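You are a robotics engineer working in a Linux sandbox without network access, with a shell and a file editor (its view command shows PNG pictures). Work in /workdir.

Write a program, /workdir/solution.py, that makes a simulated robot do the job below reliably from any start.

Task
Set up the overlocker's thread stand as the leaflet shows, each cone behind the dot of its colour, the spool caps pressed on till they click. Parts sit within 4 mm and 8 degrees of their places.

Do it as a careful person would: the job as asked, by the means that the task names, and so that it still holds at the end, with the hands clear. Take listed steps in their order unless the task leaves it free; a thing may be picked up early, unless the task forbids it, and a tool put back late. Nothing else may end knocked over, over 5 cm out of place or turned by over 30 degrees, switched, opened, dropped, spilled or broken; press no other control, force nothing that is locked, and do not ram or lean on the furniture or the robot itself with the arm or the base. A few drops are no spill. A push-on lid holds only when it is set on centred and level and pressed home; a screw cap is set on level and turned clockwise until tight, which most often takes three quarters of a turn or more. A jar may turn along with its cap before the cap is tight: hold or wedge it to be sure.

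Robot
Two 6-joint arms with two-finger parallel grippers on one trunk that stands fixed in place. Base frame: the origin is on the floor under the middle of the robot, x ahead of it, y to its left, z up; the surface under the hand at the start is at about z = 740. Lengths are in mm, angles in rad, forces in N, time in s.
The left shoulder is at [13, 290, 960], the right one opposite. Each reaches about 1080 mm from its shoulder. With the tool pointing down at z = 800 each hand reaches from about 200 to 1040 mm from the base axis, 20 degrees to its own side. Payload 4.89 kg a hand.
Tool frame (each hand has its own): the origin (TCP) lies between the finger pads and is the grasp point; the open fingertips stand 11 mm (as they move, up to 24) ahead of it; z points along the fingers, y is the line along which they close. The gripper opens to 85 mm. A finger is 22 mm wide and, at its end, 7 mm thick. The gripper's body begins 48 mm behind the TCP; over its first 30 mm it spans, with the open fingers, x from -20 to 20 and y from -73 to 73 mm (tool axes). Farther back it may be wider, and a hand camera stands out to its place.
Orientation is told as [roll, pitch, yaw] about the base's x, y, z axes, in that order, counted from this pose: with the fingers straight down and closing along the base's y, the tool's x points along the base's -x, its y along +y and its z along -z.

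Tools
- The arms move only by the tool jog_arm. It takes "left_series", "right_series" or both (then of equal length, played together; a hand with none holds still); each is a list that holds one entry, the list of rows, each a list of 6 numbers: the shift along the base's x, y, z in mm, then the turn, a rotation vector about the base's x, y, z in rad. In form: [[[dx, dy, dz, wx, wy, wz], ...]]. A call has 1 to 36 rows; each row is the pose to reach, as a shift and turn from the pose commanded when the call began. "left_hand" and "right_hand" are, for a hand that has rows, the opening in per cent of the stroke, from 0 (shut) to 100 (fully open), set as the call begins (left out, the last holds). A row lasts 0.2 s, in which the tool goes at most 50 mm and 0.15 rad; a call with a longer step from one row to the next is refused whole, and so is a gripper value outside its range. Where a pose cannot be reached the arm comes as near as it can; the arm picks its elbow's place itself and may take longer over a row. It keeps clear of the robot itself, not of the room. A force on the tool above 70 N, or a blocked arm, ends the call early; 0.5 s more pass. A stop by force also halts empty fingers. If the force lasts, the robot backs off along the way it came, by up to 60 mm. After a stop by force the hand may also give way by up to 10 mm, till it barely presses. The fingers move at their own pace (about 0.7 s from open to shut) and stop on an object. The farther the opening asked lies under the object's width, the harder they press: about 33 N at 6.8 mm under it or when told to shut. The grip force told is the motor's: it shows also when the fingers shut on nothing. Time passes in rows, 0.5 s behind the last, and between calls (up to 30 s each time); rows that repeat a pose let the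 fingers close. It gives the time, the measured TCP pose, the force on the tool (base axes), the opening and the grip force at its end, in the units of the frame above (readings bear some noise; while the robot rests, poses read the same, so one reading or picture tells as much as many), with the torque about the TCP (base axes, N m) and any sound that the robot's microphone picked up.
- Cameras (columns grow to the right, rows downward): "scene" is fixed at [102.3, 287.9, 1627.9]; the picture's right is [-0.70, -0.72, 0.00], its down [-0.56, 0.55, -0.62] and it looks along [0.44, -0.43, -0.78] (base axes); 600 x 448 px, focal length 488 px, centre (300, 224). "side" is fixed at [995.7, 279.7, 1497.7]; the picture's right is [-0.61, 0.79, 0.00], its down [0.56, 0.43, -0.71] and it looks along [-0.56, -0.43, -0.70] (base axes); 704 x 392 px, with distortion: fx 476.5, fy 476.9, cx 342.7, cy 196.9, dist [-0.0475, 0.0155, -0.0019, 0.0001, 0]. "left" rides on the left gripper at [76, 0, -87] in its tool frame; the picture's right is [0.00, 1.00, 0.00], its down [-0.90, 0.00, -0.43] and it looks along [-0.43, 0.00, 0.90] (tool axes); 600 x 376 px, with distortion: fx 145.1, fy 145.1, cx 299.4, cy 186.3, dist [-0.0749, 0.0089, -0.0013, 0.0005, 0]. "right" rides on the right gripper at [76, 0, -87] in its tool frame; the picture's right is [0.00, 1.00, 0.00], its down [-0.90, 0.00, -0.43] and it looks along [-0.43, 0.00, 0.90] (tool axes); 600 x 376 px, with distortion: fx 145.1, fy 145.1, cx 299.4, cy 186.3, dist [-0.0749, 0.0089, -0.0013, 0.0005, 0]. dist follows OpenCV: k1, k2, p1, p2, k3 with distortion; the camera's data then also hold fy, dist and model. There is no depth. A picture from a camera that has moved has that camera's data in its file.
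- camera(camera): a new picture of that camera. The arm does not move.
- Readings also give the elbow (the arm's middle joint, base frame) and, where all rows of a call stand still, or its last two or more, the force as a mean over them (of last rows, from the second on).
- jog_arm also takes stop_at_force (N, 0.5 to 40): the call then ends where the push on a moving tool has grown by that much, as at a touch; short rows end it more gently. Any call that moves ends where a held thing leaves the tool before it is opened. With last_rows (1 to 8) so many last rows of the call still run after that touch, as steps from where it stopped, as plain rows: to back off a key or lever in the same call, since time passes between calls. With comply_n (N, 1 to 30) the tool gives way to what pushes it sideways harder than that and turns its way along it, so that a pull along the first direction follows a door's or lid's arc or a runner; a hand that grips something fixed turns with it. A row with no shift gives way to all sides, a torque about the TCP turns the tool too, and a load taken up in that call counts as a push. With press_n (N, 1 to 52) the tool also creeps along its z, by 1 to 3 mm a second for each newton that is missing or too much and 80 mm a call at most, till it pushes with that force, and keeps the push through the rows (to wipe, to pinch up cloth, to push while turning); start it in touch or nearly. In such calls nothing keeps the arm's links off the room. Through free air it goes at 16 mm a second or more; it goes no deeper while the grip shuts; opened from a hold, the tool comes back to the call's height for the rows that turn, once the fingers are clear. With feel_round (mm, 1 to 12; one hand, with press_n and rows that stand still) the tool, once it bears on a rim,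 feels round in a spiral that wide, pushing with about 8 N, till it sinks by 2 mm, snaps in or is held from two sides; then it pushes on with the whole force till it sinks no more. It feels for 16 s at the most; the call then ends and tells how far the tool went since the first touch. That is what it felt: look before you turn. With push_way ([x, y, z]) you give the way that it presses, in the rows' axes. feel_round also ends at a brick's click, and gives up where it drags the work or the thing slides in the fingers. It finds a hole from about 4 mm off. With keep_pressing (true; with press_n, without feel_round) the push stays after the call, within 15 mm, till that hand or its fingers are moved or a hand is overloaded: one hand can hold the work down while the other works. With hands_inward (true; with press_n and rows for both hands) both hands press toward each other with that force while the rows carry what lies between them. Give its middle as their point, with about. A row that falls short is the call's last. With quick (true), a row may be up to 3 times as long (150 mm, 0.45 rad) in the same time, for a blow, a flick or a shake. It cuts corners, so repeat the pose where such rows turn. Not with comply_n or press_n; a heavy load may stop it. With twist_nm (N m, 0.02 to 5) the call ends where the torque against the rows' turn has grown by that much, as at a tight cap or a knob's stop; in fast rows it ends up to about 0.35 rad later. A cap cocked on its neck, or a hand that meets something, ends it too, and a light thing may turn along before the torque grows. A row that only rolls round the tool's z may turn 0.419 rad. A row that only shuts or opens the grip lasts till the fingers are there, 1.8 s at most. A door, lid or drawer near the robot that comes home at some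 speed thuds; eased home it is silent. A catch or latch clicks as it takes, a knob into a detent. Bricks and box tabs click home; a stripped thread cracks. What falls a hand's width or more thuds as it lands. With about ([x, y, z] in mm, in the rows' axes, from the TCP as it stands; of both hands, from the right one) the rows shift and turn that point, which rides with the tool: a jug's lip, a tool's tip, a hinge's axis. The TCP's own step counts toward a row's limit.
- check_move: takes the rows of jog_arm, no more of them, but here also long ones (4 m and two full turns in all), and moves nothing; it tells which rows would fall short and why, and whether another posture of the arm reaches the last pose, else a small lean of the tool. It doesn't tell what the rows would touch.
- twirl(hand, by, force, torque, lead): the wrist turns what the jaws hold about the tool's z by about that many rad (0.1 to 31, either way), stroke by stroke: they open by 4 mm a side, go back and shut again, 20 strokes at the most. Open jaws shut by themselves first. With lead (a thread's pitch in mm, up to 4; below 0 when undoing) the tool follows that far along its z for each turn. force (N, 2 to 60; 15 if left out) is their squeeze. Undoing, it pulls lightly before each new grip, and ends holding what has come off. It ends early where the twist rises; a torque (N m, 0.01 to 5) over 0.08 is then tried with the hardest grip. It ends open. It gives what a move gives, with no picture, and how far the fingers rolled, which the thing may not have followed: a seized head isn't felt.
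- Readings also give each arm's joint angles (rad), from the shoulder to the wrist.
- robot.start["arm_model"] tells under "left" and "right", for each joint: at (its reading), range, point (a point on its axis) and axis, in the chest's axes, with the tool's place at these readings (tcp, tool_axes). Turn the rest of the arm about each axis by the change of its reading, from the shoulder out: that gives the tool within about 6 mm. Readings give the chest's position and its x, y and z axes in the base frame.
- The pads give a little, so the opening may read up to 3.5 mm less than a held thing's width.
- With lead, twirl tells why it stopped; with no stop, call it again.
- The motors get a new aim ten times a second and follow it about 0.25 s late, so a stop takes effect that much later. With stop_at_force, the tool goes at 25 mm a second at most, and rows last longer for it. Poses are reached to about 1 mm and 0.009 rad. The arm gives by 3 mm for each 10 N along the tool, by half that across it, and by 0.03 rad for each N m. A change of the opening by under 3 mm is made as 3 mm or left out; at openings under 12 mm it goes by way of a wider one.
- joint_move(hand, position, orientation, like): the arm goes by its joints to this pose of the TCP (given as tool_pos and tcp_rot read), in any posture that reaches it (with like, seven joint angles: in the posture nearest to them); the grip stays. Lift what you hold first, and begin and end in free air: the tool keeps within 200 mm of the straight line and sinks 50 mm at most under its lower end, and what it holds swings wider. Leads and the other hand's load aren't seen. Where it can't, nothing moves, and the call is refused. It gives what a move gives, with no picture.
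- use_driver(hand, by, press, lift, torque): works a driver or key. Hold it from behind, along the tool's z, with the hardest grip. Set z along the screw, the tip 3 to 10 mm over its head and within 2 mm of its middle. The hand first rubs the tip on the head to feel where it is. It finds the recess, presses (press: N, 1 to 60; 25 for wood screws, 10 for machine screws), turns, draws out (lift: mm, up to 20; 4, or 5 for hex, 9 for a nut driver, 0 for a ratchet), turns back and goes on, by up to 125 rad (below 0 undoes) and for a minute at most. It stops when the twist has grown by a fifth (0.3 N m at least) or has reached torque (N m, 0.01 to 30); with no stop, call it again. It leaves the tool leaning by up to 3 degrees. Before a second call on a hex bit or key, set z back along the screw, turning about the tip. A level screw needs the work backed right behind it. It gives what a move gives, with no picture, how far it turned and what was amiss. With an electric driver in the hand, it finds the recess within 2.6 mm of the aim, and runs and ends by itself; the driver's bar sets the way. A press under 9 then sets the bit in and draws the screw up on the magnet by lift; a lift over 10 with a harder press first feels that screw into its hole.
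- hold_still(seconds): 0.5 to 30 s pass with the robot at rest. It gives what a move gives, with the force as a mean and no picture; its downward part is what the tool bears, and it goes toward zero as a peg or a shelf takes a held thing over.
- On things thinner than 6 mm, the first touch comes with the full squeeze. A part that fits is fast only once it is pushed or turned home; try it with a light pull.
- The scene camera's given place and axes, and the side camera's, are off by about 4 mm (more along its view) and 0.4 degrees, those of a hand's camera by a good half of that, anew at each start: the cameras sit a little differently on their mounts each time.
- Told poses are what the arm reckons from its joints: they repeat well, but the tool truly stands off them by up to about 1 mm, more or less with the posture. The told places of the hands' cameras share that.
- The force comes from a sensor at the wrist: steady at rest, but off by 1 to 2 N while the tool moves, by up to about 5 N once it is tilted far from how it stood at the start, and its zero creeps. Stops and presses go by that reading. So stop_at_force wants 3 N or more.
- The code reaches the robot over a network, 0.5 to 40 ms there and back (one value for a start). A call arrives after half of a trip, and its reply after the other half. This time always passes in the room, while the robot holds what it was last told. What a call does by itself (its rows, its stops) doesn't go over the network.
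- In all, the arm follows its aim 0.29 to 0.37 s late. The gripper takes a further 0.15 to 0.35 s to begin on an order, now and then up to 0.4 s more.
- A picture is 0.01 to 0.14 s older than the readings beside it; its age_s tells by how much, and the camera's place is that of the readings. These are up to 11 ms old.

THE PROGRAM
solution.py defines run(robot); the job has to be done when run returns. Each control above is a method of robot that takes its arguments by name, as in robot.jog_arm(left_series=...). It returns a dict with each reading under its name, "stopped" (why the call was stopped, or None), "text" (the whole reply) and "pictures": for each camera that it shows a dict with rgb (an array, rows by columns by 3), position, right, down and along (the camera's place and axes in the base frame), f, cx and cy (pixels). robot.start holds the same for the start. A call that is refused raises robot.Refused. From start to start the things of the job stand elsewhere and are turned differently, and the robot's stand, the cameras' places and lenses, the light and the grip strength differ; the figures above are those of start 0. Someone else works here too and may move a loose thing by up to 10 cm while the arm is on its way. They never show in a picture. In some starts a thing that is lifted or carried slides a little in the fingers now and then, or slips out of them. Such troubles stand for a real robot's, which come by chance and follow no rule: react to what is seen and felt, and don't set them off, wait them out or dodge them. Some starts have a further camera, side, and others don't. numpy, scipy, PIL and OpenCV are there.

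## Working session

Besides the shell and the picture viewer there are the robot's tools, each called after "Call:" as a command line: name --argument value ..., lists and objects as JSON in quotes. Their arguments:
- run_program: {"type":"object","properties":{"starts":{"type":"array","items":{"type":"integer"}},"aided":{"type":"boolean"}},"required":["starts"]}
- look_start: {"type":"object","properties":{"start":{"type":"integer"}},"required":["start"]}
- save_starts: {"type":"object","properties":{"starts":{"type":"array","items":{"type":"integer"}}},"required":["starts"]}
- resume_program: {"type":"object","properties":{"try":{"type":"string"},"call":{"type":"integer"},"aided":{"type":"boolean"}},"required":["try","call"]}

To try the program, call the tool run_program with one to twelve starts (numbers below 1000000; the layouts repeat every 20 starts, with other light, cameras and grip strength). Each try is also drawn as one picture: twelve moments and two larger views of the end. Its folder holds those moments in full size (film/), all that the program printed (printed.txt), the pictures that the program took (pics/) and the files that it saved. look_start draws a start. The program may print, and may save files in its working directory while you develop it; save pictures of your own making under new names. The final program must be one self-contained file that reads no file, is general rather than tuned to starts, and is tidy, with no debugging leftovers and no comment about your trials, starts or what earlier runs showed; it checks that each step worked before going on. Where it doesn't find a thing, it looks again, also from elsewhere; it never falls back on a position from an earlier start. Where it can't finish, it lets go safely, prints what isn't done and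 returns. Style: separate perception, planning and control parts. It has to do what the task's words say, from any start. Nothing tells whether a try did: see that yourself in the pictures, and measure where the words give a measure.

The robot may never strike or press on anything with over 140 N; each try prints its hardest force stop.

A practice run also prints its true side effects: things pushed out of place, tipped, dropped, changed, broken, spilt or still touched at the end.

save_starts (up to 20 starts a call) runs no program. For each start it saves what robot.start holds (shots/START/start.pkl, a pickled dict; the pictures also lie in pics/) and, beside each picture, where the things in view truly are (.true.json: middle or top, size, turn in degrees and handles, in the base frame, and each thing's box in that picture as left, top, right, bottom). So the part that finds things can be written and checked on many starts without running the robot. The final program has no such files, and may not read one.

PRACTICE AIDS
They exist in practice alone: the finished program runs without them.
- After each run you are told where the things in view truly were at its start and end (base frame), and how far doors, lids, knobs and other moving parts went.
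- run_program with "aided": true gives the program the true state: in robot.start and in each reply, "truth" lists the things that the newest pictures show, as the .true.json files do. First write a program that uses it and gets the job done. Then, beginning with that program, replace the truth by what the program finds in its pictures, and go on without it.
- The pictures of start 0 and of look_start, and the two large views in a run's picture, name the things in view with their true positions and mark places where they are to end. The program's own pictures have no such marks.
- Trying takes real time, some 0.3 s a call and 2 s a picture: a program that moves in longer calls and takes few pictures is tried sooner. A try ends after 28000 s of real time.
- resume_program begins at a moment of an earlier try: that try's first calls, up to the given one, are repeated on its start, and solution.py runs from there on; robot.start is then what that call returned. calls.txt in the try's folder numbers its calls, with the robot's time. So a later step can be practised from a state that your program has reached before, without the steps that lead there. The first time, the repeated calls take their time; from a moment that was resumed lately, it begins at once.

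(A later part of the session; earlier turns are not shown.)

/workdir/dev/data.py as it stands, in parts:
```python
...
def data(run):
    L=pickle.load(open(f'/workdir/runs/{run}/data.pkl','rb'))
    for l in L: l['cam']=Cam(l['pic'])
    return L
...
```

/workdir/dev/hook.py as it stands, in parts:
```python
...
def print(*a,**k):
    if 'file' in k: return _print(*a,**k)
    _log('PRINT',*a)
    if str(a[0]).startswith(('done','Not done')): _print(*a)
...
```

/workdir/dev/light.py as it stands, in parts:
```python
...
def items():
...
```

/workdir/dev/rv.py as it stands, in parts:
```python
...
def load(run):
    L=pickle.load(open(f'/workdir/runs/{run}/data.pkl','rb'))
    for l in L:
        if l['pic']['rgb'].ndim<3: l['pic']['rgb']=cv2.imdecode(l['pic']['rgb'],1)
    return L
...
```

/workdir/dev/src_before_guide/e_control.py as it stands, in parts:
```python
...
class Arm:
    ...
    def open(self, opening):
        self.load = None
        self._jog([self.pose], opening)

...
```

```bash
cd /workdir && cat src/d_plan.py
```

```text
# ======================================================================================
# Planning
# ======================================================================================

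MAX_TILT = 1.1      # of the tool from straight down
LAST_DROP = 2.5     # a part may be let go that high over the mat
HOVER = 20          # between a part and the top of what it goes on or in
CRAMPED = 320       # an arm is cramped with its wrist nearer than this to its upright axis


def cheapest_first(options):
    """The items of (cost, item) pairs in the order of their costs, without those of infinite cost."""
    return [item for cost, item in sorted(options, key=lambda option: option[0]) if cost < np.inf]


class Terrain:
    """The height of whatever stands on the table, as seen from above."""
    CELL = 2.0

    def __init__(self, scene, things, floor):
        self.corner = scene.home[:2] - [600, 900]
        self.floor, self.scene = floor, scene
        self.tops = np.zeros((550, 900), np.float32)
        if scene.mat:
            outline = np.int32(self._cells(scene.mat.skin()))[::-1].T
            cv2.fillConvexPoly(self.tops, cv2.convexHull(outline), float(scene.level))
        for thing in things:
            points = thing.bulk()
            np.maximum.at(self.tops, self._cells(points), points[:, 2])
        self._widened = {}

    def _cells(self, points):
        cells = np.round((points[:, :2] - self.corner) / self.CELL).astype(int)
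        return tuple(np.clip(cells, 0, np.array(self.tops.shape) - 1).T)

    def widened(self, margin):
        if margin not in self._widened:
            disc = cv2.getStructuringElement(cv2.MORPH_ELLIPSE, (2 * round(margin / self.CELL) + 1,) * 2)
            self._widened[margin] = cv2.dilate(self.tops, disc)
        return self._widened[margin]

    def depth(self, points, margin):
        """How far the points must rise to pass over everything within the margin round them."""
        return float((np.maximum(self.widened(margin)[self._cells(points)], self.floor) - points[:, 2]).max())

    def share_blocked(self, points, margin):
        return float((self.widened(margin)[self._cells(points)] > points[:, 2]).mean())

    def depth_in_leaflet(self, points):
        """The same for the space where the leaflet may stand."""
        behind = points[:, 0] - self.scene.leaflet_x
        near = (behind > 0) & (np.abs(points[:, 1] - self.scene.home[1]) < 400)
        tops = self.scene.level + np.minimum(3.5 * behind[near], 265)
        return float((tops - points[near, 2]).max(initial=-1000))

    def clearing(self, points, margin):
        return max(self.depth(points, margin), self.depth_in_leaflet(points))


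class Workspace:
    """Rules of thumb for where one arm moves with ease."""

    def __init__(self, root, side):
        self.root, self.side = np.array(root, float), side

    def bearing(self, pose):
        return float(np.arctan2(pose.p[1] - self.root[1], pose.p[0] - self.root[0]))

    def swing_and_yaw(self, pose):
        """The tool's lean and its yaw, the yaw counted so that the wrist never winds up."""
        swing = turn_between(-Z, pose.axis)
        yaw = Pose(R=swing.T @ pose.R @ DOWN).yaw
        return Pose().turn_to(Pose(R=swing)), self.bearing(pose) + wrap(yaw - self.bearing(pose))

    def wrist(self, pose):
        """The wrist's direction and distance from the arm's upright axis, and its height over the root."""
        wrist = pose.p - 242 * pose.axis - self.root
        outward = unit(wrist * [1, 1, 0])
        return outward, wrist @ outward, wrist[2]

    def strain(self, pose):
        """Zero where the arm is at ease, over 1 where it is stretched, cramped or wound too far."""
        outward, radius, height = self.wrist(pose)
        link = unit(np.cross(np.cross(Z, outward), -pose.axis))
        reach = np.linalg.norm(np.sqrt(max(radius ** 2 - 134 ** 2, 0)) * outward + height * Z - 100 * link)
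        wound = abs(self.swing_and_yaw(pose)[1] - self.bearing(pose))
        return max(0, (reach - 780) / 35, (CRAMPED - radius) / 70, (wound - 2.3) / 0.4)

    def between(self, start, end, step=25, turn_step=0.12):
        """Poses from the start to the end, both included, that cramp the arm no more than these two."""
        (swing0, yaw0), (swing1, yaw1) = self.swing_and_yaw(start), self.swing_and_yaw(end)
        turning = np.linalg.norm(swing1 - swing0) + abs(yaw1 - yaw0)
        count = int(max(np.linalg.norm(end.p - start.p) / step, turning / turn_step)) + 1
        least = min(CRAMPED, self.wrist(start)[1], self.wrist(end)[1])

        def pose_at(share):
            swing, yaw = swing0 + share * (swing1 - swing0), yaw0 + share * (yaw1 - yaw0)
            pose = Pose(start.p + share * (end.p - start.p), turn(swing) @ turn(yaw * Z) @ DOWN)
            outward, radius, _ = self.wrist(pose)
            return pose.shifted(max(0, least - radius) * outward)

        return [pose_at(share) for share in np.linspace(0, 1, count + 1)]

    def route(self, start, end, body, terrain, laden):
        """A path that clears the terrain with the body's points; with a load, no higher than needed."""
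        straight = self.between(start, end, 8, 0.045)
        gone = np.array([np.linalg.norm((pose.p - start.p)[:2]) for pose in straight])
        best, clearance = None, 18 if laden else 10     # a load may slide down in the fingers
        for bow in (0, -45, 45, -90) if laden and gone[-1] > 150 else (0,):
            bows = bow * np.minimum(1, np.minimum(gone, gone[-1] - gone) / 90)
            poses = [pose.shifted(aside * X) for pose, aside in zip(straight, bows)]
            need = [pose.p[2] + clearance + terrain.clearing(pose.apply(body), 9) for pose in poses]
            need = maximum_filter1d(need, 9)    # the arm cuts corners
            need = np.minimum(np.maximum.accumulate(need), np.maximum.accumulate(need[::-1])[::-1])
            heights = np.maximum(need, min(start.p[2], end.p[2]) if laden else [pose.p[2] for pose in poses])
            poses = [pose.at_height(z) for pose, z in zip(poses, heights)]
            cost = (heights.mean() + 0.2 * abs(bow) + 100 * max(map(self.strain, poses[::3]))
                    + max(0, terrain.scene.home[0] - 160 - min(pose.p[0] for pose in poses)))
            if best is None or cost < best[0]:
                best = cost, poses
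        poses = best[1]
        return [poses[0], *poses[:-1:2 if laden else 3], poses[-1], poses[-1], end]

    def viewpoints(self, point, offset, yaw, tilt, terrain, gap):
        """Tool poses that have the point at that offset from the camera, nearest to the wish first."""
        options = []
        for swerve, lean in itertools.product(wrap(all_round(12)), (0, -0.3, 0.3)):
            rotation = turn((yaw + swerve) * Z) @ turn(-(tilt + lean) * Y) @ DOWN
            pose = Pose(point - rotation @ (CAMERA + offset), rotation)
            lift = max(0, 12 + terrain.clearing(pose.apply(hand_skin(gap)), 10))
            pose = pose.shifted(lift * Z)
            if self.strain(pose) < 1:
                options.append((abs(swerve) + 3 * abs(lean) + lift / 60 + 2 * self.strain(pose), pose))
        return cheapest_first(options)


@dataclass(eq=False)
class Grip:
    """A way to hold a part: the tool's pose in the part's frame, but for a spin about its axis."""
    pose: Pose
    width: float
    opening: float
    lean: float = 0         # of the tool against the part's axis
    from_above: bool = False
    give: float = 3.5       # the jaws may shut that much farther than the width


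def grips_for(shape, angle):
    """The grips square to the axis that may suit a part which is at that angle from upright."""
    rules = shape.handling
    for lean, side in itertools.product(np.pi / 16 * np.arange(-15, 17), rules.sides):
        rotation, spin = turn(-lean * Y) @ DOWN, Pose(R=turn(side * Z))
        way, sin, cos = rotation[:, 2], np.sin(lean), np.cos(lean)
        if abs(lean) < MAX_TILT:
            beyond = 12 * abs(sin)
            if angle > 1:
                beyond = min(beyond, rules.width / 2 - 1.2 - 11 * cos)
            tips = np.array([np.sign(lean) * beyond, 0, rules.lowest + 11 * abs(sin)])
            yield Grip(spin * Pose(tips - fingertip_depth(rules.width) * way, rotation),
                       rules.width, rules.width + rules.spare, lean, from_above=True)
        elif shape is not GUIDE:
            for beyond, across in ((6, 0), (4, 0), (4, 3 * np.sign(lean))):
                tips = rules.waist * Z + min(beyond, rules.girth / 2 - 1.2) * way + across * np.cross(way, Y)
                yield Grip(spin * Pose(tips - fingertip_depth(rules.girth) * way, rotation),
                           rules.girth, rules.girth + 20, lean)


def eye_grips():
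    """The grips on the thread guide's eyes, by which it can be turned over."""
    for eye, lean, spin in itertools.product(EYES, np.pi / 16 * np.arange(4, 20), (0, np.pi)):
        rotation = turn(-lean * Y) @ DOWN @ turn(spin * Z)
        pose = Pose(eye + (8 - fingertip_depth(EYE_WIDTH)) * rotation[:, 2], rotation)
        yield Grip(pose, EYE_WIDTH, EYE_WIDTH + 16, lean)


def tip_clearance(shape, grip, angle):
    """How high the fingertips are over the ground when the part rests at that angle, leaning to the tool."""
    up = np.array([-np.sign(grip.lean) * np.sin(angle), 0, np.cos(angle)])
    corners = grip.pose.apply([(x, 0, fingertip_depth(grip.width)) for x in (-11, 11)])
    return (corners @ up).min() - (shape.skin @ up).min()


def turning_grips(shape, angle, end):
    """The grips that can turn a part from one angle against upright to another, the least tilted first."""
    options = []
    for grip in eye_grips() if shape is GUIDE and angle > 0.5 else grips_for(shape, angle):
        tilt = max(abs(angle - abs(grip.lean)) * (angle > 0.5), abs(end - abs(grip.lean)))
        if tilt < MAX_TILT and tip_clearance(shape, grip, end) > -LAST_DROP:
            if angle < 1 or tip_clearance(shape, grip, angle) > 0.8:
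                options.append((tilt, grip))
    return cheapest_first(options)


def ends_for(shape, angle):
    """The angles at which a part that is now at that angle may be set down, the most useful first."""
    rules = shape.handling
    return (*rules.rights, *[rest for rest in rules.rests if rest < angle + 0.7])


def goes_straight(part):
    """Whether the part's pose in the jaws would be sure enough to take it to its seat in one go."""
    return part.tilt < 0.1 or (part.shape in RODS and (part.tilt < 0.28 or abs(part.tilt - np.pi / 2) < 0.02))


def pinches_for(part):
    """Tool poses that have some stretch of the part between the pads, with its width and a cost."""
    shape, skin = part.shape, part.skin()
    sizes = shape.high - shape.low
    length, lengthwise = sizes.max(), part.pose.R[:, sizes.argmax() if sizes.max() > 60 else 2]
    stations = np.linspace(-1, 1, 9) * (length / 2 - 10) if length > 80 else (0, -5, 5, -10, 10)
    tilts = (0, -0.4, 0.4, -0.75, 0.75, -1.05, 1.05)
    for station, yaw, tilt in itertools.product(stations, all_round(24), tilts):
        rotation = turn(yaw * Z) @ turn(tilt * Y) @ DOWN
        frame = Pose(part.centre + station * (lengthwise if length > 80 else rotation[:, 0]), rotation)
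        skew = np.arcsin(min(1, abs(lengthwise @ frame.R[:, 1])))
        skew = skew if length > 80 else min(skew, np.pi / 2 - skew)
        between = frame.local(skin)
        between = between[np.abs(between[:, 0]) < 12]
        if len(between) == 0 or (length > 60 and skew > 0.2):
            continue
        (_, left, near), (_, right, far) = between.min(0), between.max(0)
        width = round(right - left)
        cost = 2 * abs(tilt) + 4 * abs(station) / length + width / 25 + 3 * skew
        for short in (0, 5, 10) if width < 73 else ():
            tips = (near + far) / 2 + min(8, (far - near) / 2) - short
            yield frame * Pose((0, (left + right) / 2, tips - fingertip_depth(width))), width, cost + short


@dataclass
class Plan:
    """Where a part is picked and where it is let go, as tool poses in the part's frame."""
    grip: Grip
    pick: Pose
    place: Pose
    spot: Pose = None   # where it is set down on the mat, if it does not go to its seat


class Planner:
    """Chooses grips for one part that the arm reaches and that keep the hand clear of everything."""

    def __init__(self, scene, workspace, reaches, part):
        self.scene, self.workspace, self.reaches = scene, workspace, reaches
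        self.part, self.shape, self.angle = part, part.shape, part.tilt
        others = scene.things(but=part)
        self.elsewhere = Terrain(scene, others, scene.table)
        # What the part rests on is no higher than its underside, however that was measured.
        underside = part.skin()[:, 2].min()
        self.around = Terrain(scene, others, min(scene.table, underside))
        self.around.tops[np.abs(self.around.tops - underside) < 3] = underside
        self.lift = max(60, 25 + self.around.depth(part.bulk(), 9))     # till it is over its neighbours
        self._picks = {}

    def cost(self, tool, grip, terrain, rise):
        """How awkward the tool's pose is; infinite if it will not do."""
        tilt, roll = angle_between(tool.axis, -Z), abs(tool.R[2, 1])
        if tilt > MAX_TILT or roll > 0.45:
            return np.inf
        strain = max(self.workspace.strain(tool), self.workspace.strain(tool.shifted(rise * Z)))
        skin = tool.apply(np.r_[hand_skin(grip.width), hand_skin(grip.opening)])
        if strain >= 1 or terrain.depth(skin, 2) >= 0:
            return np.inf
        crowding = sum(terrain.depth(skin, margin) > 0 for margin in (4, 8, 14))
        wish = -self.workspace.side * np.pi / 2 + wrap(2 * self.scene.base.pose.yaw) / 2
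        swerve = abs(wrap(self.workspace.swing_and_yaw(tool)[1] - wish))
        near_leaflet = max(0, terrain.depth_in_leaflet(skin)) / 15
        return 2 * tilt + 6 * roll + crowding + 2 * strain + swerve + near_leaflet

    def holds(self, pose, grip, terrain, rise=60):
        """The ways to hold the part in that pose with that grip, the best first."""
        holds = [Pose(R=turn(spin * Z)) * grip.pose for spin in all_round(self.shape.handling.symmetry)]
        return cheapest_first((self.cost(pose * hold, grip, terrain, rise), hold) for hold in holds)

    def reachable(self, pose, holds, rise=60):
        return next((hold for hold in holds[:4] if self.reaches(pose * hold, rise)), None)

    def is_untried(self, hold):
        tool = self.part.pose * hold
        return all(np.linalg.norm(tool.turn_to(tried)) + np.linalg.norm(tool.p - tried.p) / 40 > 0.45
                   for tried in self.part.tries if tried)

    def pick(self, grip):
        """The best way to take hold of the part with that grip, or None."""
        if grip not in self._picks:
            holds = filter(self.is_untried, self.holds(self.part.pose, grip, self.around, self.lift))
            self._picks[grip] = self.reachable(self.part.pose, list(holds), self.lift)
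        return self._picks[grip]

    def to_seat(self, seat, rise):
        """A plan that takes the part to its seat in one go, or None."""
        if not goes_straight(self.part):
            return None
        grips = [grip for grip in turning_grips(self.shape, self.angle, 0) if grip.from_above]
        unturned = grips[:5] if self.shape is MAST else []  # it goes in as it stood in the rack, if it can
        for grip, leeway in (*zip(unturned, itertools.repeat(0.8)), *zip(grips, itertools.repeat(np.inf))):
            holds = self.holds(seat, grip, self.elsewhere, rise)
            pick = holds and self.pick(grip)
            if pick:
                picking = self.part.pose * pick
                holds = [hold for hold in holds if np.linalg.norm(picking.turn_to(seat * hold)) < leeway]
                if place := self.reachable(seat, holds, rise):
                    return Plan(grip, pick, place)
        return None

    def to_mat(self, near):
        """A plan that sets the part down on a free spot, as nearly upright as may be, or None."""
        rules = self.shape.handling
        for end in ends_for(self.shape, self.angle):
            for grip in turning_grips(self.shape, self.angle, end):
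                landing = self.pick(grip) and self.landing(grip, end, near)
                if landing:
                    return Plan(grip, self.pick(grip), *landing)
        rests = sorted((*rules.rights[:1], *rules.rests), key=lambda rest: abs(rest - self.angle))
        for grip in self.pinches()[:12]:
            if self.reaches(self.part.pose * grip.pose, self.lift):
                for end in (*rests[:2], self.angle):
                    landing = self.landing(grip, end, near)
                    if landing:
                        return Plan(grip, grip.pose, *landing)
        return None

    def pinches(self):
        """Makeshift grips for a part that is hemmed in, the best first."""
        part, options = self.part, []
        for tool, width, cost in pinches_for(part):
            for spare in (14, 7, 4):
                opening = width + spare
                hand = np.r_[hand_skin(width), hand_skin(opening)]
                lift = max(0, 1 + self.around.depth(tool.apply(hand), 2))
                raised = tool.shifted(lift * Z)
                if lift < 8 and self.pads_cover(raised, width) and self.passes_part(raised, opening):
                    grip = Grip(part.pose.inverse() * raised, width, opening, give=0.6 * width)
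                    options.append((cost + lift / 3 + self.cost(raised, grip, self.around, self.lift), grip))
                    break
        return [grip for grip in cheapest_first(options) if self.is_untried(grip.pose)]

    def pads_cover(self, tool, width):
        """Whether the pads reach as far as where the part is that wide."""
        x, y, z = tool.local(self.part.skin()).T
        covered = (np.abs(x) < 11) & (z < fingertip_depth(width) - 1)
        return covered.any() and np.ptp(y[covered]) > 0.94 * width

    def passes_part(self, tool, opening):
        """Whether the open hand comes down to that pose without touching the part."""
        trail = tool.apply(hand_skin(opening)) + np.arange(0, 60, 3)[:, None, None] * Z
        return not self.shape.contains(self.part.pose.local(trail)).any()

    def slide(self, way):
        """How far the part should slide that way to lie freest, and what share of it that frees."""
        shape, terrain = self.shape, self.around
        inset = (shape.skin[::3] - shape.middle) * (1 - 6 / (shape.high - shape.low))
        core = self.part.pose.apply(shape.middle + inset)
        gains = {0: 0}
        for length in range(30, 220, 10):
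            moved = core + length * way
            off_table = np.any(np.abs(self.scene.mat.pose.local(moved.mean(0))[:2]) > (190, 420))
            if off_table or terrain.share_blocked(moved, 0) > terrain.share_blocked(core, 0) + 0.03:
                break
            gains[length] = terrain.share_blocked(core, 22) - terrain.share_blocked(moved, 22)
        return max(gains.items(), key=lambda item: min(item[1], 0.7))

    def shove(self):
        """Where the shut fingers start to push the part into the open, and by what shift; or None."""
        skin, fist, options = self.part.skin(), Grip(Pose(), 0, 0), []
        for heading in self.scene.base.pose.yaw + all_round(16):
            way, across = turn(heading * Z)[:, :2].T
            length, gain = self.slide(way)
            if gain < 0.05:
                continue
            rear = skin[skin @ way < (skin @ way).min() + 3].mean(0)
            for aside, side, tilt in itertools.product((0, -10, 10), (-1, 1), (0, -0.4, 0.4)):
                rotation = turn((heading + side * np.pi / 2) * Z) @ turn(tilt * Y) @ DOWN
                tips = rear - 18 * way + aside * across
                tips[2] = skin[:, 2].min() + 2.5 + 11 * abs(np.sin(tilt))
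                tool = Pose(tips - fingertip_depth(0) * rotation[:, 2], rotation)
                cost = max(self.cost(tool.shifted(gone * way), fist, self.around, 60)
                           for gone in range(0, length + 11, 10))
                if cost < np.inf and self.passes_part(tool, 0):
                    cost += length / 50 + abs(aside) / 10 - 8 * gain
                    options.append((cost, (tool, (length + 9) * way)))
        return next(((tool, shift) for tool, shift in cheapest_first(options)[:12]
                     if self.reaches(tool, 60) and self.reaches(tool.shifted(shift), 60)), None)

    def landing(self, grip, angle, near):
        """A hold and a pose in which the part can be set down on a free piece of the mat, or None."""
        shape, terrain = self.shape, self.elsewhere
        grid = itertools.product(range(-110, 111, 20), range(-350, 351, 20), [0])
        spots = self.scene.mat.pose.apply(list(grid))
        spots[:, 2] = self.scene.level

        def awkwardness(spot):
            crowding = sum(terrain.depth(spot[None] + Z, margin) > 0 for margin in (30, 40, 56, 76))
            strain = self.workspace.strain(Pose(spot + 60 * Z, DOWN))
            return 150 * crowding + np.linalg.norm(spot - near) + 300 * strain

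        onward = [other for end in (0, *ends_for(shape, angle)) if end < angle - 0.7
                  for other in turning_grips(shape, angle, end)]
        tried = []
        for spot in sorted(spots, key=awkwardness):
            if len(tried) == 10 or any(np.linalg.norm(spot - other) < 35 for other in tried):
                continue
            tried.append(spot)
            for yaw in np.pi * (shape is not GUIDE) + np.array(sorted(wrap(all_round(8)), key=abs)):
                pose = resting(shape, angle, yaw, spot[2]).shifted(spot * [1, 1, 0])
                skin = pose.apply(shape.skin)
                if terrain.depth(skin + Z, 10) > 0 or self.scene.ground(skin).min() < spot[2] - 4:
                    continue
                if angle > 1 and not any(self.holds(pose, other, terrain) for other in onward):
                    continue
                hold = self.reachable(pose, self.holds(pose.shifted(LAST_DROP * Z), grip, terrain))
                if hold:
                    return hold, pose
        return None
```

```bash
cd /workdir && ls runs/043_start604 runs/043_start604/film | head -40; grep -n "^93[0-9]\.\|^94[01]\." runs/043_start604/log.txt | cut -c1-600; grep -n "^54[0-5]\." runs/043_start606/log.txt | cut -c1-600; cat dev/hook.py | head -80
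```

```text
runs/043_start604:
calls.txt
data.pkl
film
film.png
log.txt
pics
printed.txt
solution.py

runs/043_start604/film:
00_0s.png
01_44s.png
02_80s.png
03_170s.png
04_240s.png
05_337s.png
06_474s.png
07_660s.png
08_912s.png
09_1074s.png
10_1258s.png
11_1440s.png
741:930.6    jog r 3 [545.5, -270.2, 792.6] [0.002, -0.655, -0.002] F [-0.1, 0.0, 0.8] gap 32.0 
742:930.6 pick [spool cap@[ 553.9 -270.7  763. ] ax[-90   0 -44] s0.70 (err [ -0.1  -0.7 -14. ] tilt 120), Plan lean -1.37 above False w 32 give 3.5 spot P[ 557.7 -271.2  752.2] z[-34   0  94] y[   0 -100    0], View] -> None cpu0.5
743:937.2    jog r 34 [571.3, -271.8, 913.9] [-0.002, 1.023, -0.002] F [0.3, -0.2, -0.8] gap 29.6 ['the right wrist leant on something, up to 24 N', 'stops so far: 1', 'stopped in row 31 (right hand): the arm was blocked (hand on something outside); the commanded pose is now the measured one']
744:937.2   ! set_down the right arm was stopped: stopped in row 31 (right hand): the arm was blocked (hand on something outside); the commanded pose is now the measured one
745:937.2   ! attempt the right arm was stopped: stopped in row 31 (right hand): the arm was blocked (hand on something outside); the commanded pose is now the measured one
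746:937.2 PRINT spool cap at -96 mm along the base: the right arm was stopped: stopped in row 31 (right hand): the arm was blocked (hand on something outside); the commanded pose is now the measured one
747:939.0    jog r 35 [577.4, -272.1, 906.0] [-0.002, 0.986, -0.002] F [-0.5, 0.1, -0.7] gap 29.6 ['the right wrist leant on something, up to 81 N', 'hardest press of base, trunk or arm so far: 80 N', 'stops so far: 2', 'stopped in row 6 (right hand): the arm was blocked (hand on something outside); the commanded pose is now the measured one']
748:940.2    jog r 1 [577.7, -271.8, 906.1] [0.005, 0.986, 0.005] F [-0.5, 0.3, -0.8] gap 51.7 ['the right wrist leant on something, up to 16 N', 'heard: thud', 'hardest press of base, trunk or arm so far: 80 N', 'stops so far: 2']
749:941.3    jog r 2 [577.3, -272.1, 913.7] [0.007, 0.991, 0.005] F [-0.1, 0.3, -1.1] gap 51.7 ['the right wrist leant on something, up to 16 N', 'hardest press of base, trunk or arm so far: 80 N', 'stops so far: 2']
374:540.5    jog l 34 [624.5, -166.2, 820.3] [-0.274, 1.023, 1.327] F [4.1, 2.5, -0.1] gap 40.9 ['the left forearm leant on something, up to 33 N', 'hardest press of base, trunk or arm so far: 33 N']
375:542.0    jog l 12 [626.8, -166.8, 823.1] [-0.311, 1.023, 1.293] F [3.6, 2.3, 0.1] gap 40.9 ['the left forearm leant on something, up to 80 N', 'hardest press of base, trunk or arm so far: 79 N', 'stops so far: 1', 'stopped in row 6 (left hand): the arm was blocked (forearm on something outside); the commanded pose is now the measured one']
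376:543.3    jog l 1 [626.9, -167.2, 823.6] [-0.309, 1.025, 1.295] F [3.1, 2.6, 0.1] gap 60.3 ['the left forearm leant on something, up to 21 N', 'hardest press of base, trunk or arm so far: 79 N', 'stops so far: 1']
377:544.9    jog l 4 [627.1, -167.2, 892.5] [-0.302, 1.024, 1.3] F [3.1, 2.7, 0.2] gap 60.3 ['the left forearm leant on something, up to 17 N', 'hardest press of base, trunk or arm so far: 79 N', 'stops so far: 1']


# ---- dev hook ----
import pickle, time, traceback, collections
_OUT=open('log.txt','w'); _PICS=[]; _S=dict(job=None,truth=[],clock=0,taps=0); _ERR=[]
def _log(*a): print('%.1f'%_S['clock'],*a,file=_OUT,flush=True)
np.set_printoptions(precision=1,suppress=True,linewidth=220)
def _fmt(x):
    if isinstance(x,Thing): return '%s@%s ax%s s%.2f'%(x.shape.name,x.centre,np.round(x.pose.axis*100).astype(int),x.score)+_vs(x)
    if isinstance(x,Pose): return 'P%s z%s y%s'%(x.p,np.round(x.axis*100).astype(int),np.round(x.R[:,1]*100).astype(int))
    if isinstance(x,Plan): return 'Plan lean %.2f above %s w %.0f give %.1f spot %s'%(x.grip.lean,x.grip.from_above,x.grip.width,x.grip.give,x.spot and _fmt(x.spot))
    if isinstance(x,(list,tuple)): return '['+', '.join(map(_fmt,x))+']'
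    if isinstance(x,(View,Planner,Terrain)): return type(x).__name__
    if isinstance(x,(Shape,Arm)): return x.name
    if isinstance(x,float): return '%.2f'%x
    return str(x)
def _vs(x):
    n=x.shape.name; n={'base':'thread stand base','mast':'square mast'}.get(n,'overlocker cone' if n.endswith(' cone') else n)
    c=x.pose.apply([-19,0,10]) if x.shape is GUIDE else x.centre
    T=[t for t in _S['truth'] if t['name']==n]
    if not T: return ''
    t=min(T,key=lambda t:np.linalg.norm(c-t['centre'])); return ' (err %s tilt %s)'%(c-t['centre'],t['tilt'])
def _trace(cls,name,args=True):
    f=getattr(cls,name) if cls else globals()[name]
    def g(*a,**k):
        t0=time.process_time()
        try: r=f(*a,**k)
        except Mishap as e: _log('  !',name,e); raise
        except Exception: _log('CRASH',traceback.format_exc()); _print('CRASH',traceback.format_exc()[-600:]); raise
        _log(name,_fmt(a[1:] if cls else a[:2]) if args else '','->',_fmt(r),'cpu%.1f'%(time.process_time()-t0)); return r
    if cls: setattr(cls,name,g)
    else: globals()[name]=g
for n in ('measure','locate','check_seated','slide_home','look_for_base','relocate_base','set_down','pick','attempt'): _trace(Job,n)
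_trace(Planner,'to_seat',False); _trace(Planner,'to_mat',False); _trace(Job,'make_room'); _trace(Job,'in_the_way'); _trace(Planner,'shove',False); _trace(Scene,'find_strays',False); _trace(Scene,'examine',False); _trace(Planner,'landing',False); _trace(None,'find_pushed',False); _trace(None,'measure_load'); _trace(None,'calibrate'); _trace(None,'read_dots',False)
def _after(cls,name,fn):
    f=getattr(cls,name)
    def g(s,*a,**k):
        r=f(s,*a,**k); fn(s,r,*a); return r
    setattr(cls,name,g)
_after(Scene,'take_stock',lambda s,r,v:[_log('  stock',_fmt(t)) for t in s.things()[1:]+[s.mat]])
_after(Scene,'follow_base',lambda s,r,*a:_log('follow_base',r,_fmt(s.base)))
def _sh(s,r,step,level):
    if not r: _S['taps']+=1; _ERR.append(step.shape.name)
    if s.arm.load: _log('  short %.1f'%(s.arm.held().pose.p[2]-level),_fmt(s.arm.held()))
_after(Job,'slide_home',_sh)
class _Robot:
    def __init__(s,r): s.r=r; s.start=r.start; s.Refused=r.Refused; s.n=0
    def __getattr__(s,name):
        def call(**k):
            if name=='jog_arm': k=_fault(s,k)
            r=getattr(s.r,name)(**k); s.n+=1
            _S['clock']=r.get('clock',_S['clock']); _S['truth']=r.get('truth',[]) or _S['truth']
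            h='left' if 'left_series' in k else 'right'
            extra=[l for l in r['text'].split('\n') if not l.startswith(('clock','left_','right_','chest')) and 'joints allow' not in l]
            if name=='jog_arm': _log('   jog',h[0],len(k[h+'_series'][0]),r[h+'_tool_pos'],r[h+'_tcp_rot'],'F',r[h+'_wrist_force'],'gap',r[h+'_finger_gap'],extra or '')
            elif name=='check_move' and 'every' not in r['text']: _log('   check',r['text'][:230])
            elif name=='camera':
                a=getattr(_S['job'],k['camera']); p=dict(r['pictures'][k['camera']]); p['rgb']=cv2.imencode('.png',np.asarray(p['rgb']))[1]
                _PICS.append(dict(pic=p,h=a.name,pose=(a.pose.p,a.pose.R),gap=a.gap,mount=(a.mount.p,a.mount.R),truth=r.get('truth'),clock=_S['clock'],tag=str(len(_PICS)),
                    things=[(t.shape.name,t.pose.p,t.pose.R) for t in (_S['job'].scene.things() if _S['job'].scene else [])+([a.held()] if a.load else [])]))
                _log('   pic',len(_PICS)-1)
            return r
        return call
def _fault(s,k): return k
_print=print
def print(*a,**k):
    if 'file' in k: return _print(*a,**k)
    _log('PRINT',*a)
    if str(a[0]).startswith(('done','Not done')): _print(*a)
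def run(robot):
    t0=time.process_time(); r=_Robot(robot); _S['job']=job=Job(r)
    try: job.run()
    except Exception: traceback.print_exc(); _log(traceback.format_exc())
    finally:
        pickle.dump(_PICS,open('data.pkl','wb'))
        print('done %d/18 clock %.0f cpu %.0f calls %d pics %d taps %s'%(sum(s.done for s in job.steps),_S['clock'],time.process_time()-t0,r.n,len(_PICS),dict(collections.Counter(_ERR))))
```

View /workdir/start0/pics/000_scene.png

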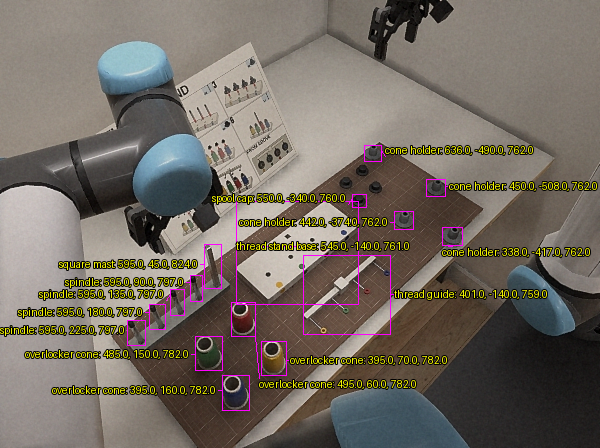

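```bash
cd /workdir && cat dev/rv.py | head -70; python - <<'E'
import pickle
for r in ('043_start604','043_start606'):
    P=pickle.load(open(f'runs/{r}/data.pkl','rb'))
    names={}
    for p in P:
        for t in p['truth'] or []:
            names.setdefault(t['name'],t)
    for n,t in names.items(): print(r,n,{k:v for k,v in t.items() if k not in('name','box')})
E
ls runs/043_start604/pics | head; grep -n "stock.*mat" runs/043_start60[46]/log.txt
```

```text
"""helpers to replay dev-hook data: L=load(run); v=view(L[i]); T=things(L[i])"""
import pickle,glob,os,time,sys
for f in sorted(glob.glob('/workdir/src/[a-f]_*.py')): exec(compile(open(f).read(),f,'exec'))
np.set_printoptions(precision=1,suppress=True,linewidth=220)
SH={s.name:s for s in [BASE,RACK,SPINDLE,HOLDER,CAP,MAST,GUIDE,*CONES.values()]}
def load(run):
    L=pickle.load(open(f'/workdir/runs/{run}/data.pkl','rb'))
    for l in L:
        if l['pic']['rgb'].ndim<3: l['pic']['rgb']=cv2.imdecode(l['pic']['rgb'],1)
    return L
def view(l,mount=None):
    v=View(l['pic'],Pose(*l['pose']),l['gap'],mount or Pose(*l['mount'])); v.rgb=l['pic']['rgb']; return v
def things(l): return [Thing(SH[n],Pose(p,R)) for n,p,R in l['things']]
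def truth(l,name): return [t for t in l['truth'] or [] if t['name']==name]
def draw(v,things,crop=(0,0,600,376),z=1,label=''):
    x0,y0,x1,y1=crop
    im=cv2.resize((255*(v.rgb[y0:y1,x0:x1,::-1]/255)**.7).astype(np.uint8),None,fx=z,fy=z,interpolation=cv2.INTER_CUBIC)
    f=lambda uv: ((uv-[x0,y0]+.5)*z-.5)
    for t in things:
        P,N=v.outline(t,[o for o in things if o is not t])
        for q in f(v.project(P)):
            if np.abs(q).max()<5000: cv2.circle(im,(int(round(q[0])),int(round(q[1]))),1 if z>1.5 else 0,(0,255,0),-1)
    cv2.putText(im,str(label),(3,14),0,0.5,(255,0,255),1)
    return im
def sheet(ims,cols,out='a.png'):
    ims=list(ims)
    while len(ims)%cols: ims.append(ims[0]*0)
    cv2.imwrite('/workdir/pics/'+out,np.vstack([np.hstack(ims[k:k+cols]) for k in range(0,len(ims),cols)]))
def show(run,idx,crop=(150,40,450,280),z=2,cols=3,over=True):
    L=load(run) if isinstance(run,str) else run
    sheet([draw(view(L[i]),things(L[i]) if over else [],crop,z,i) for i in idx],cols)
def fmt(x):
    if x is None: return 'None'
    return '%s@%s ax%s s%.2f'%(x.shape.name,x.centre,np.round(x.pose.axis*100).astype(int),x.score)
def ortho(v,x0,x1,y0,y1,z,res=1.0):
    xs=np.arange(x0,x1,res); ys=np.arange(y0,y1,res)
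    P=np.stack(np.meshgrid(xs,ys,[z],indexing='ij'),-1)[:,:,0]
    im=sample(np.ascontiguousarray(v.rgb[:,:,::-1]),v.project(P)); im=(255*(im/255.)**.7).astype(np.uint8)
    for x in range(int(np.ceil(x0/100))*100,int(x1),100): im[int((x-x0)/res),::5]=(255,0,255); cv2.putText(im,str(x),(0,int((x-x0)/res)),0,.35,(0,0,255))
    for y in range(int(np.ceil(y0/100))*100,int(y1),100): im[::5,int((y-y0)/res)]=(255,0,255); cv2.putText(im,str(y),(int((y-y0)/res),10),0,.35,(0,0,255))
    return im
def pics(run,t0,t1): return [int(l.split()[2]) for l in open(f'/workdir/runs/{run}/log.txt') if ' pic ' in l and t0<=float(l.split()[0])<=t1]
def scene_of(run,l,but=None):
    T=things(l); sc=Scene(T[0]); k=[t.shape for t in T].index(RACK)
    sc.fitted=[(t.shape,T[0].pose.inverse()*t.pose) for t in T[1:k]]; sc.rack=T[k]; sc.loose=T[k+1:]
    m=[x for x in open(f'/workdir/runs/{run}/log.txt') if 'stock mat@' in x]
    m=m[-1].split('[')[1].split(']')[0].split() if m else sc.rack.pose.p[:2]+[-100,-275]
    sc.mat=Thing(MAT,Pose((float(m[0]),float(m[1]),sc.level-9))); sc.leaflet_x=sc.mat.pose.p[0]+180
    return sc
TN={'base':'thread stand base','mast':'square mast'}
def err(x,l):
    n=x.shape.name; n=TN.get(n,'overlocker cone' if n.endswith(' cone') else n)
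    T=[t for ll in l for t in truth(ll,n)]
    if not T: return ''
    c=x.pose.apply([-19,0,10]) if x.shape is GUIDE else x.centre
    t=min(T,key=lambda t:np.linalg.norm(c-t['centre'])); return ' err%s t%s'%(c-t['centre'],t['tilt'])
043_start604 thread stand base {'centre': [495.0, -40.0, 761.0], 'size': [270.0, 104.0, 24.0], 'yaw': -90.0, 'tilt': 0, 'foot_top_z': [749.0, 773.0]}
043_start604 spindle {'centre': [545.0, 325.0, 797.0], 'size': [10.0, 10.0, 96.0], 'yaw': -90.0, 'tilt': 0, 'foot_top_z': [749.0, 845.0]}
043_start604 cone holder {'centre': [279.0, -253.0, 761.0], 'size': [44.0, 44.0, 26.0], 'yaw': -57.0, 'tilt': 23, 'foot_top_z': [736.0, 785.0]}
043_start604 overlocker cone {'centre': [345.0, 170.0, 782.0], 'size': [45.0, 45.0, 66.0], 'yaw': -90.0, 'tilt': 0, 'foot_top_z': [749.0, 815.0]}
043_start604 square mast {'centre': [545.0, 145.0, 824.0], 'size': [10.0, 10.0, 150.0], 'yaw': -90.0, 'tilt': 0, 'foot_top_z': [749.0, 899.0]}
043_start604 thread guide {'centre': [383.0, -33.0, 759.0], 'size': [208.0, 61.0, 20.0], 'yaw': -98.0, 'tilt': 0, 'foot_top_z': [749.0, 769.0]}
043_start604 spool cap {'centre': [500.0, -240.0, 760.0], 'size': [32.0, 32.0, 22.0], 'yaw': -90.0, 'tilt': 0, 'foot_top_z': [749.0, 771.0]}
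043_start606 thread stand base {'centre': [745.0, 10.0, 761.0], 'size': [270.0, 104.0, 24.0], 'yaw': -90.0, 'tilt': 0, 'foot_top_z': [749.0, 773.0]}
043_start606 spindle {'centre': [795.0, 375.0, 797.0], 'size': [10.0, 10.0, 96.0], 'yaw': -90.0, 'tilt': 0, 'foot_top_z': [749.0, 845.0]}
043_start606 cone holder {'centre': [626.0, -205.0, 762.0], 'size': [44.0, 44.0, 26.0], 'yaw': 141.0, 'tilt': 0, 'foot_top_z': [749.0, 775.0]}
043_start606 overlocker cone {'centre': [595.0, 220.0, 782.0], 'size': [45.0, 45.0, 66.0], 'yaw': -90.0, 'tilt': 0, 'foot_top_z': [749.0, 815.0]}
043_start606 square mast {'centre': [795.0, 195.0, 824.0], 'size': [10.0, 10.0, 150.0], 'yaw': -90.0, 'tilt': 0, 'foot_top_z': [749.0, 899.0]}
043_start606 thread guide {'centre': [601.0, 10.0, 759.0], 'size': [208.0, 61.0, 20.0], 'yaw': -90.0, 'tilt': 0, 'foot_top_z': [749.0, 769.0]}
043_start606 spool cap {'centre': [750.0, -190.0, 760.0], 'size': [32.0, 32.0, 22.0], 'yaw': -90.0, 'tilt': 0, 'foot_top_z': [749.0, 771.0]}
000_left.json
000_left.png
000_right.json
000_right.png
000_scene.json
000_scene.png
000_side.json
000_side.png
002_left.json
002_left.png
runs/043_start604/log.txt:61:83.2   stock mat@[444.4 -41.  744.7] ax[  0   0 100] s0.83
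runs/043_start606/log.txt:61:86.9   stock mat@[695.1  10.6 744.4] ax[  0   0 100] s0.80
```

View /workdir/runs/043_start604/film.png

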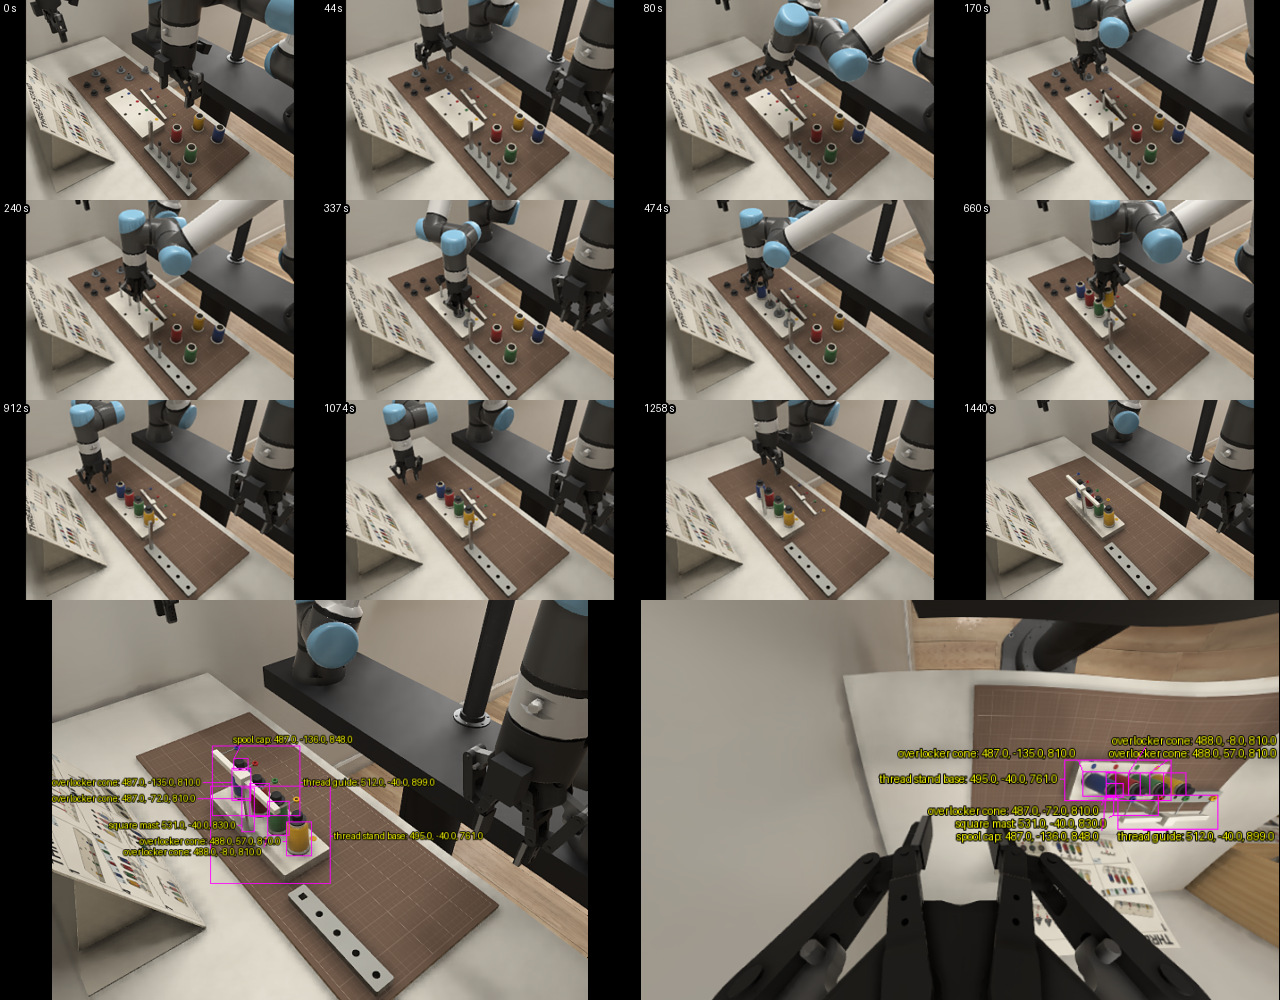

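```bash
cd /workdir && grep -n " 54[0-3]\.\| 53[0-9]\." runs/043_start606/calls.txt | cut -c1-150 | head; grep -n " 93[0-9]\." runs/043_start604/calls.txt | cut -c1-150| head; cat > solution.py <<'E'
import numpy as np, json
def run(robot):
    s=robot.start
    for h in ('left','right'):
        print(h,s.get(h+'_tool_pos'),s.get(h+'_tcp_rot'),s.get(h+'_joint angles'),s.get(h+'_elbow'))
    for c in ('scene','side'):
        try: robot.camera(camera=c)
        except Exception as e: print(e)
E
python - <<'E'
import pickle,glob
s=pickle.load(open(sorted(glob.glob('/workdir/shots/*/start.pkl'))[0],'rb'))
for h in ('left','right'):
    for k,v in s['arm_model'][h].items(): print(h,k,v)
print(s['chest position'])
E
```

```text
284:284 531.5 s jog_arm
285:285 532.8 s jog_arm
286:286 540.5 s jog_arm
287:287 542.0 s jog_arm
288:288 543.3 s jog_arm
563:563 930.6 s jog_arm
564:564 937.2 s jog_arm
565:565 939.0 s jog_arm
left at [0.35029, 0.22044, 0.0, 1.59558, 1.81619, 1.5694, 0.35203]
left range [[-2.96706, 2.96706], [-1.65806, 1.95477], [0.0, 0.0], [0.03491, 2.86234], [-1.15192, 4.76475], [-2.96706, 2.96706], [-3.05433, 3.05433]]
left point [[60.0, 420.0, 0.0], [12.6, 290.4, 0.0], [12.6, 290.4, 0.0], [144.9, 381.5, 414.7], [502.1, 251.0, 319.5], [458.5, 131.7, 319.5], [552.4, 97.3, 219.6]]
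left axis [[0.0, 0.0, -1.0], [0.3432, 0.9393, 0.0], [0.0, 0.0, 0.0], [0.3432, 0.9393, 0.0], [-0.3432, -0.9393, 0.0], [0.9393, -0.3432, 0.0001], [0.0003, 0.0013, 1.0]]
left slides [False, False, False, False, False, False, False]
left tcp [552.3, 97.1, 77.5]
left tool_axes [[-1.0, -0.0017, 0.0003], [-0.0017, 1.0, -0.0013], [-0.0003, -0.0013, -1.0]]
right at [-0.30194, 0.05952, 0.0, 1.62071, 1.67848, 1.56888, -0.29967]
right range [[-2.96706, 2.96706], [-1.65806, 1.95477], [0.0, 0.0], [0.03491, 2.86234], [-1.15192, 4.76475], [-2.96706, 2.96706], [-3.05433, 3.05433]]
right point [[60.0, -420.0, 0.0], [101.1, -288.2, 0.0], [101.1, -288.2, 0.0], [86.2, -420.8, 424.2], [458.2, -536.7, 381.4], [496.0, -415.5, 381.4], [591.4, -445.0, 281.3]]
right axis [[0.0, 0.0, 1.0], [0.2975, 0.9547, 0.0], [0.0, 0.0, 0.0], [0.2975, 0.9547, 0.0], [-0.2975, -0.9547, 0.0], [-0.9547, 0.2975, 0.0018], [-0.0011, 0.0024, -1.0]]
right slides [False, False, False, False, False, False, False]
right tcp [591.2, -444.7, 139.2]
right tool_axes [[-1.0, 0.0023, 0.0011], [0.0023, 1.0, 0.0024], [-0.0011, 0.0024, -1.0]]
[0.1, -0.1, 959.9]
```

Call:
resume_program --try "043_start606" --call 286 --aided true

```text
start 606: the program ran to its end; ended at 541 s after 2 calls; force stops 0; side effects: stand cone yellow is still touched; stand cone blue is still touched; picture: runs/044_start606/film.png
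truly, at the start (base frame, mm): thread stand base middle [745.0, 10.0, 761.0], turned -90.0 degrees; spindle middle [795.0, 375.0, 797.0], turned -90.0 degrees; cone holder middle [626.0, -205.0, 762.0], turned 141.0 degrees; overlocker cone middle [595.0, 220.0, 782.0], turned -90.0 degrees; spindle middle [795.0, 330.0, 797.0], turned -90.0 degrees; cone holder middle [606.0, -333.0, 762.0], turned -158.0 degrees; overlocker cone middle [705.0, 290.0, 782.0], turned 46.0 degrees; spindle middle [795.0, 285.0, 797.0], turned -90.0 degrees; cone holder middle [759.0, -356.0, 762.0], turned 139.0 degrees; overlocker cone middle [695.0, 210.0, 782.0], turned -90.0 degrees; spindle middle [795.0, 240.0, 797.0], turned -90.0 degrees; cone holder middle [524.0, -265.0, 759.0], turned 61.0 degrees; overlocker cone middle [595.0, 310.0, 782.0], turned -90.0 degrees; square mast middle [795.0, 195.0, 824.0], turned -90.0 degrees; thread guide middle [601.0, 10.0, 759.0], turned -90.0 degrees; spool cap middle [750.0, -190.0, 760.0], turned -90.0 degrees
truly, at the end (base frame, mm): thread stand base middle [745.0, 10.0, 761.0], turned -90.0 degrees; spindle middle [737.0, -86.0, 803.0], turned -90.0 degrees; cone holder middle [736.0, -86.0, 786.0], turned 118.0 degrees; overlocker cone middle [595.0, 219.0, 783.0], turned -90.0 degrees; spindle middle [737.0, -22.0, 803.0], turned -90.0 degrees; cone holder middle [737.0, 105.0, 786.0], turned 172.0 degrees; overlocker cone middle [705.0, 290.0, 782.0], turned 45.0 degrees; spindle middle [737.0, 42.0, 803.0], turned -90.0 degrees; cone holder middle [737.0, 42.0, 786.0], turned 109.0 degrees; overlocker cone middle [695.0, 210.0, 782.0], turned -90.0 degrees; spindle middle [737.0, 106.0, 803.0], turned -90.0 degrees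; cone holder middle [737.0, -22.0, 786.0], turned 122.0 degrees; overlocker cone middle [626.0, -180.0, 812.0], turned -15.0 degrees; square mast middle [795.0, 195.0, 824.0], turned -90.0 degrees; thread guide middle [600.0, 10.0, 759.0], turned -90.0 degrees; spool cap middle [750.0, -190.0, 760.0], turned -90.0 degrees
left [624.6, -166.3, 820.2] [-0.274, 1.023, 1.327] [0.4, 0.967, 0.0, 1.566, 3.197, 0.691, 2.203] [379.9, 277.1, 1201.0]
right [549.3, -421.9, 1046.5] [0.0, 0.002, 0.005] [-0.281, -0.021, 0.0, 1.84, 1.817, 1.573, -0.284] [53.1, -411.0, 1385.2]
```

Call:
resume_program --try "043_start604" --call 564 --aided true

```text
start 604: the program ran to its end; ended at 937 s after 2 calls; force stops 0; side effects: stand cap0 is still touched; stand leaflet is still touched; picture: runs/045_start604/film.png
truly, at the start (base frame, mm): thread stand base middle [495.0, -40.0, 761.0], turned -90.0 degrees; spindle middle [545.0, 325.0, 797.0], turned -90.0 degrees; cone holder middle [279.0, -253.0, 761.0], turned -57.0 degrees; overlocker cone middle [345.0, 170.0, 782.0], turned -90.0 degrees; spindle middle [545.0, 280.0, 797.0], turned -90.0 degrees; cone holder middle [376.0, -328.0, 762.0], turned -38.0 degrees; overlocker cone middle [464.0, 250.0, 782.0], turned 115.0 degrees; spindle middle [545.0, 235.0, 797.0], turned -90.0 degrees; cone holder middle [377.0, -254.0, 762.0], turned 159.0 degrees; overlocker cone middle [445.0, 160.0, 782.0], turned -90.0 degrees; spindle middle [545.0, 190.0, 797.0], turned -90.0 degrees; cone holder middle [485.0, -380.0, 762.0], turned -125.0 degrees; overlocker cone middle [330.0, 252.0, 782.0], turned -169.0 degrees; square mast middle [545.0, 145.0, 824.0], turned -90.0 degrees; thread guide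 middle [383.0, -33.0, 759.0], turned -98.0 degrees; spool cap middle [500.0, -240.0, 760.0], turned -90.0 degrees
truly, at the end (base frame, mm): thread stand base middle [495.0, -40.0, 761.0], turned -90.0 degrees; spindle middle [487.0, -136.0, 803.0], turned -90.0 degrees; cone holder middle [487.0, -72.0, 786.0], turned 38.0 degrees; overlocker cone middle [488.0, 57.0, 810.0], turned 91.0 degrees; spindle middle [487.0, -72.0, 803.0], turned -78.0 degrees; cone holder middle [487.0, -8.0, 786.0], turned -23.0 degrees; overlocker cone middle [488.0, -8.0, 810.0], turned 115.0 degrees; spindle middle [487.0, -8.0, 803.0], turned -91.0 degrees; cone holder middle [487.0, -136.0, 786.0], turned 158.0 degrees; overlocker cone middle [487.0, -72.0, 810.0], turned -89.0 degrees; spindle middle [487.0, 56.0, 803.0], turned -89.0 degrees; cone holder middle [488.0, 56.0, 786.0], turned -108.0 degrees; overlocker cone middle [487.0, -135.0, 810.0], turned -169.0 degrees; square mast middle [545.0, 145.0, 824.0], turned -90.0 degrees; thread guide middle [383.0, -33.0, 759.0], turned -98.0 degrees; spool cap middle [561.0, -271.0, 909.0], turned 27.0 degrees
left [442.2, 386.4, 1049.0] [0.002, 0.002, 0.003] [-0.267, -0.297, 0.0, 2.061, 1.763, 1.573, -0.265] [-57.9, 380.0, 1365.8]
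right [571.3, -271.7, 914.0] [-0.002, 1.023, -0.002] [0.019, 0.785, 0.0, 1.136, 0.899, 1.553, 0.01] [361.1, -406.9, 1260.0]
```

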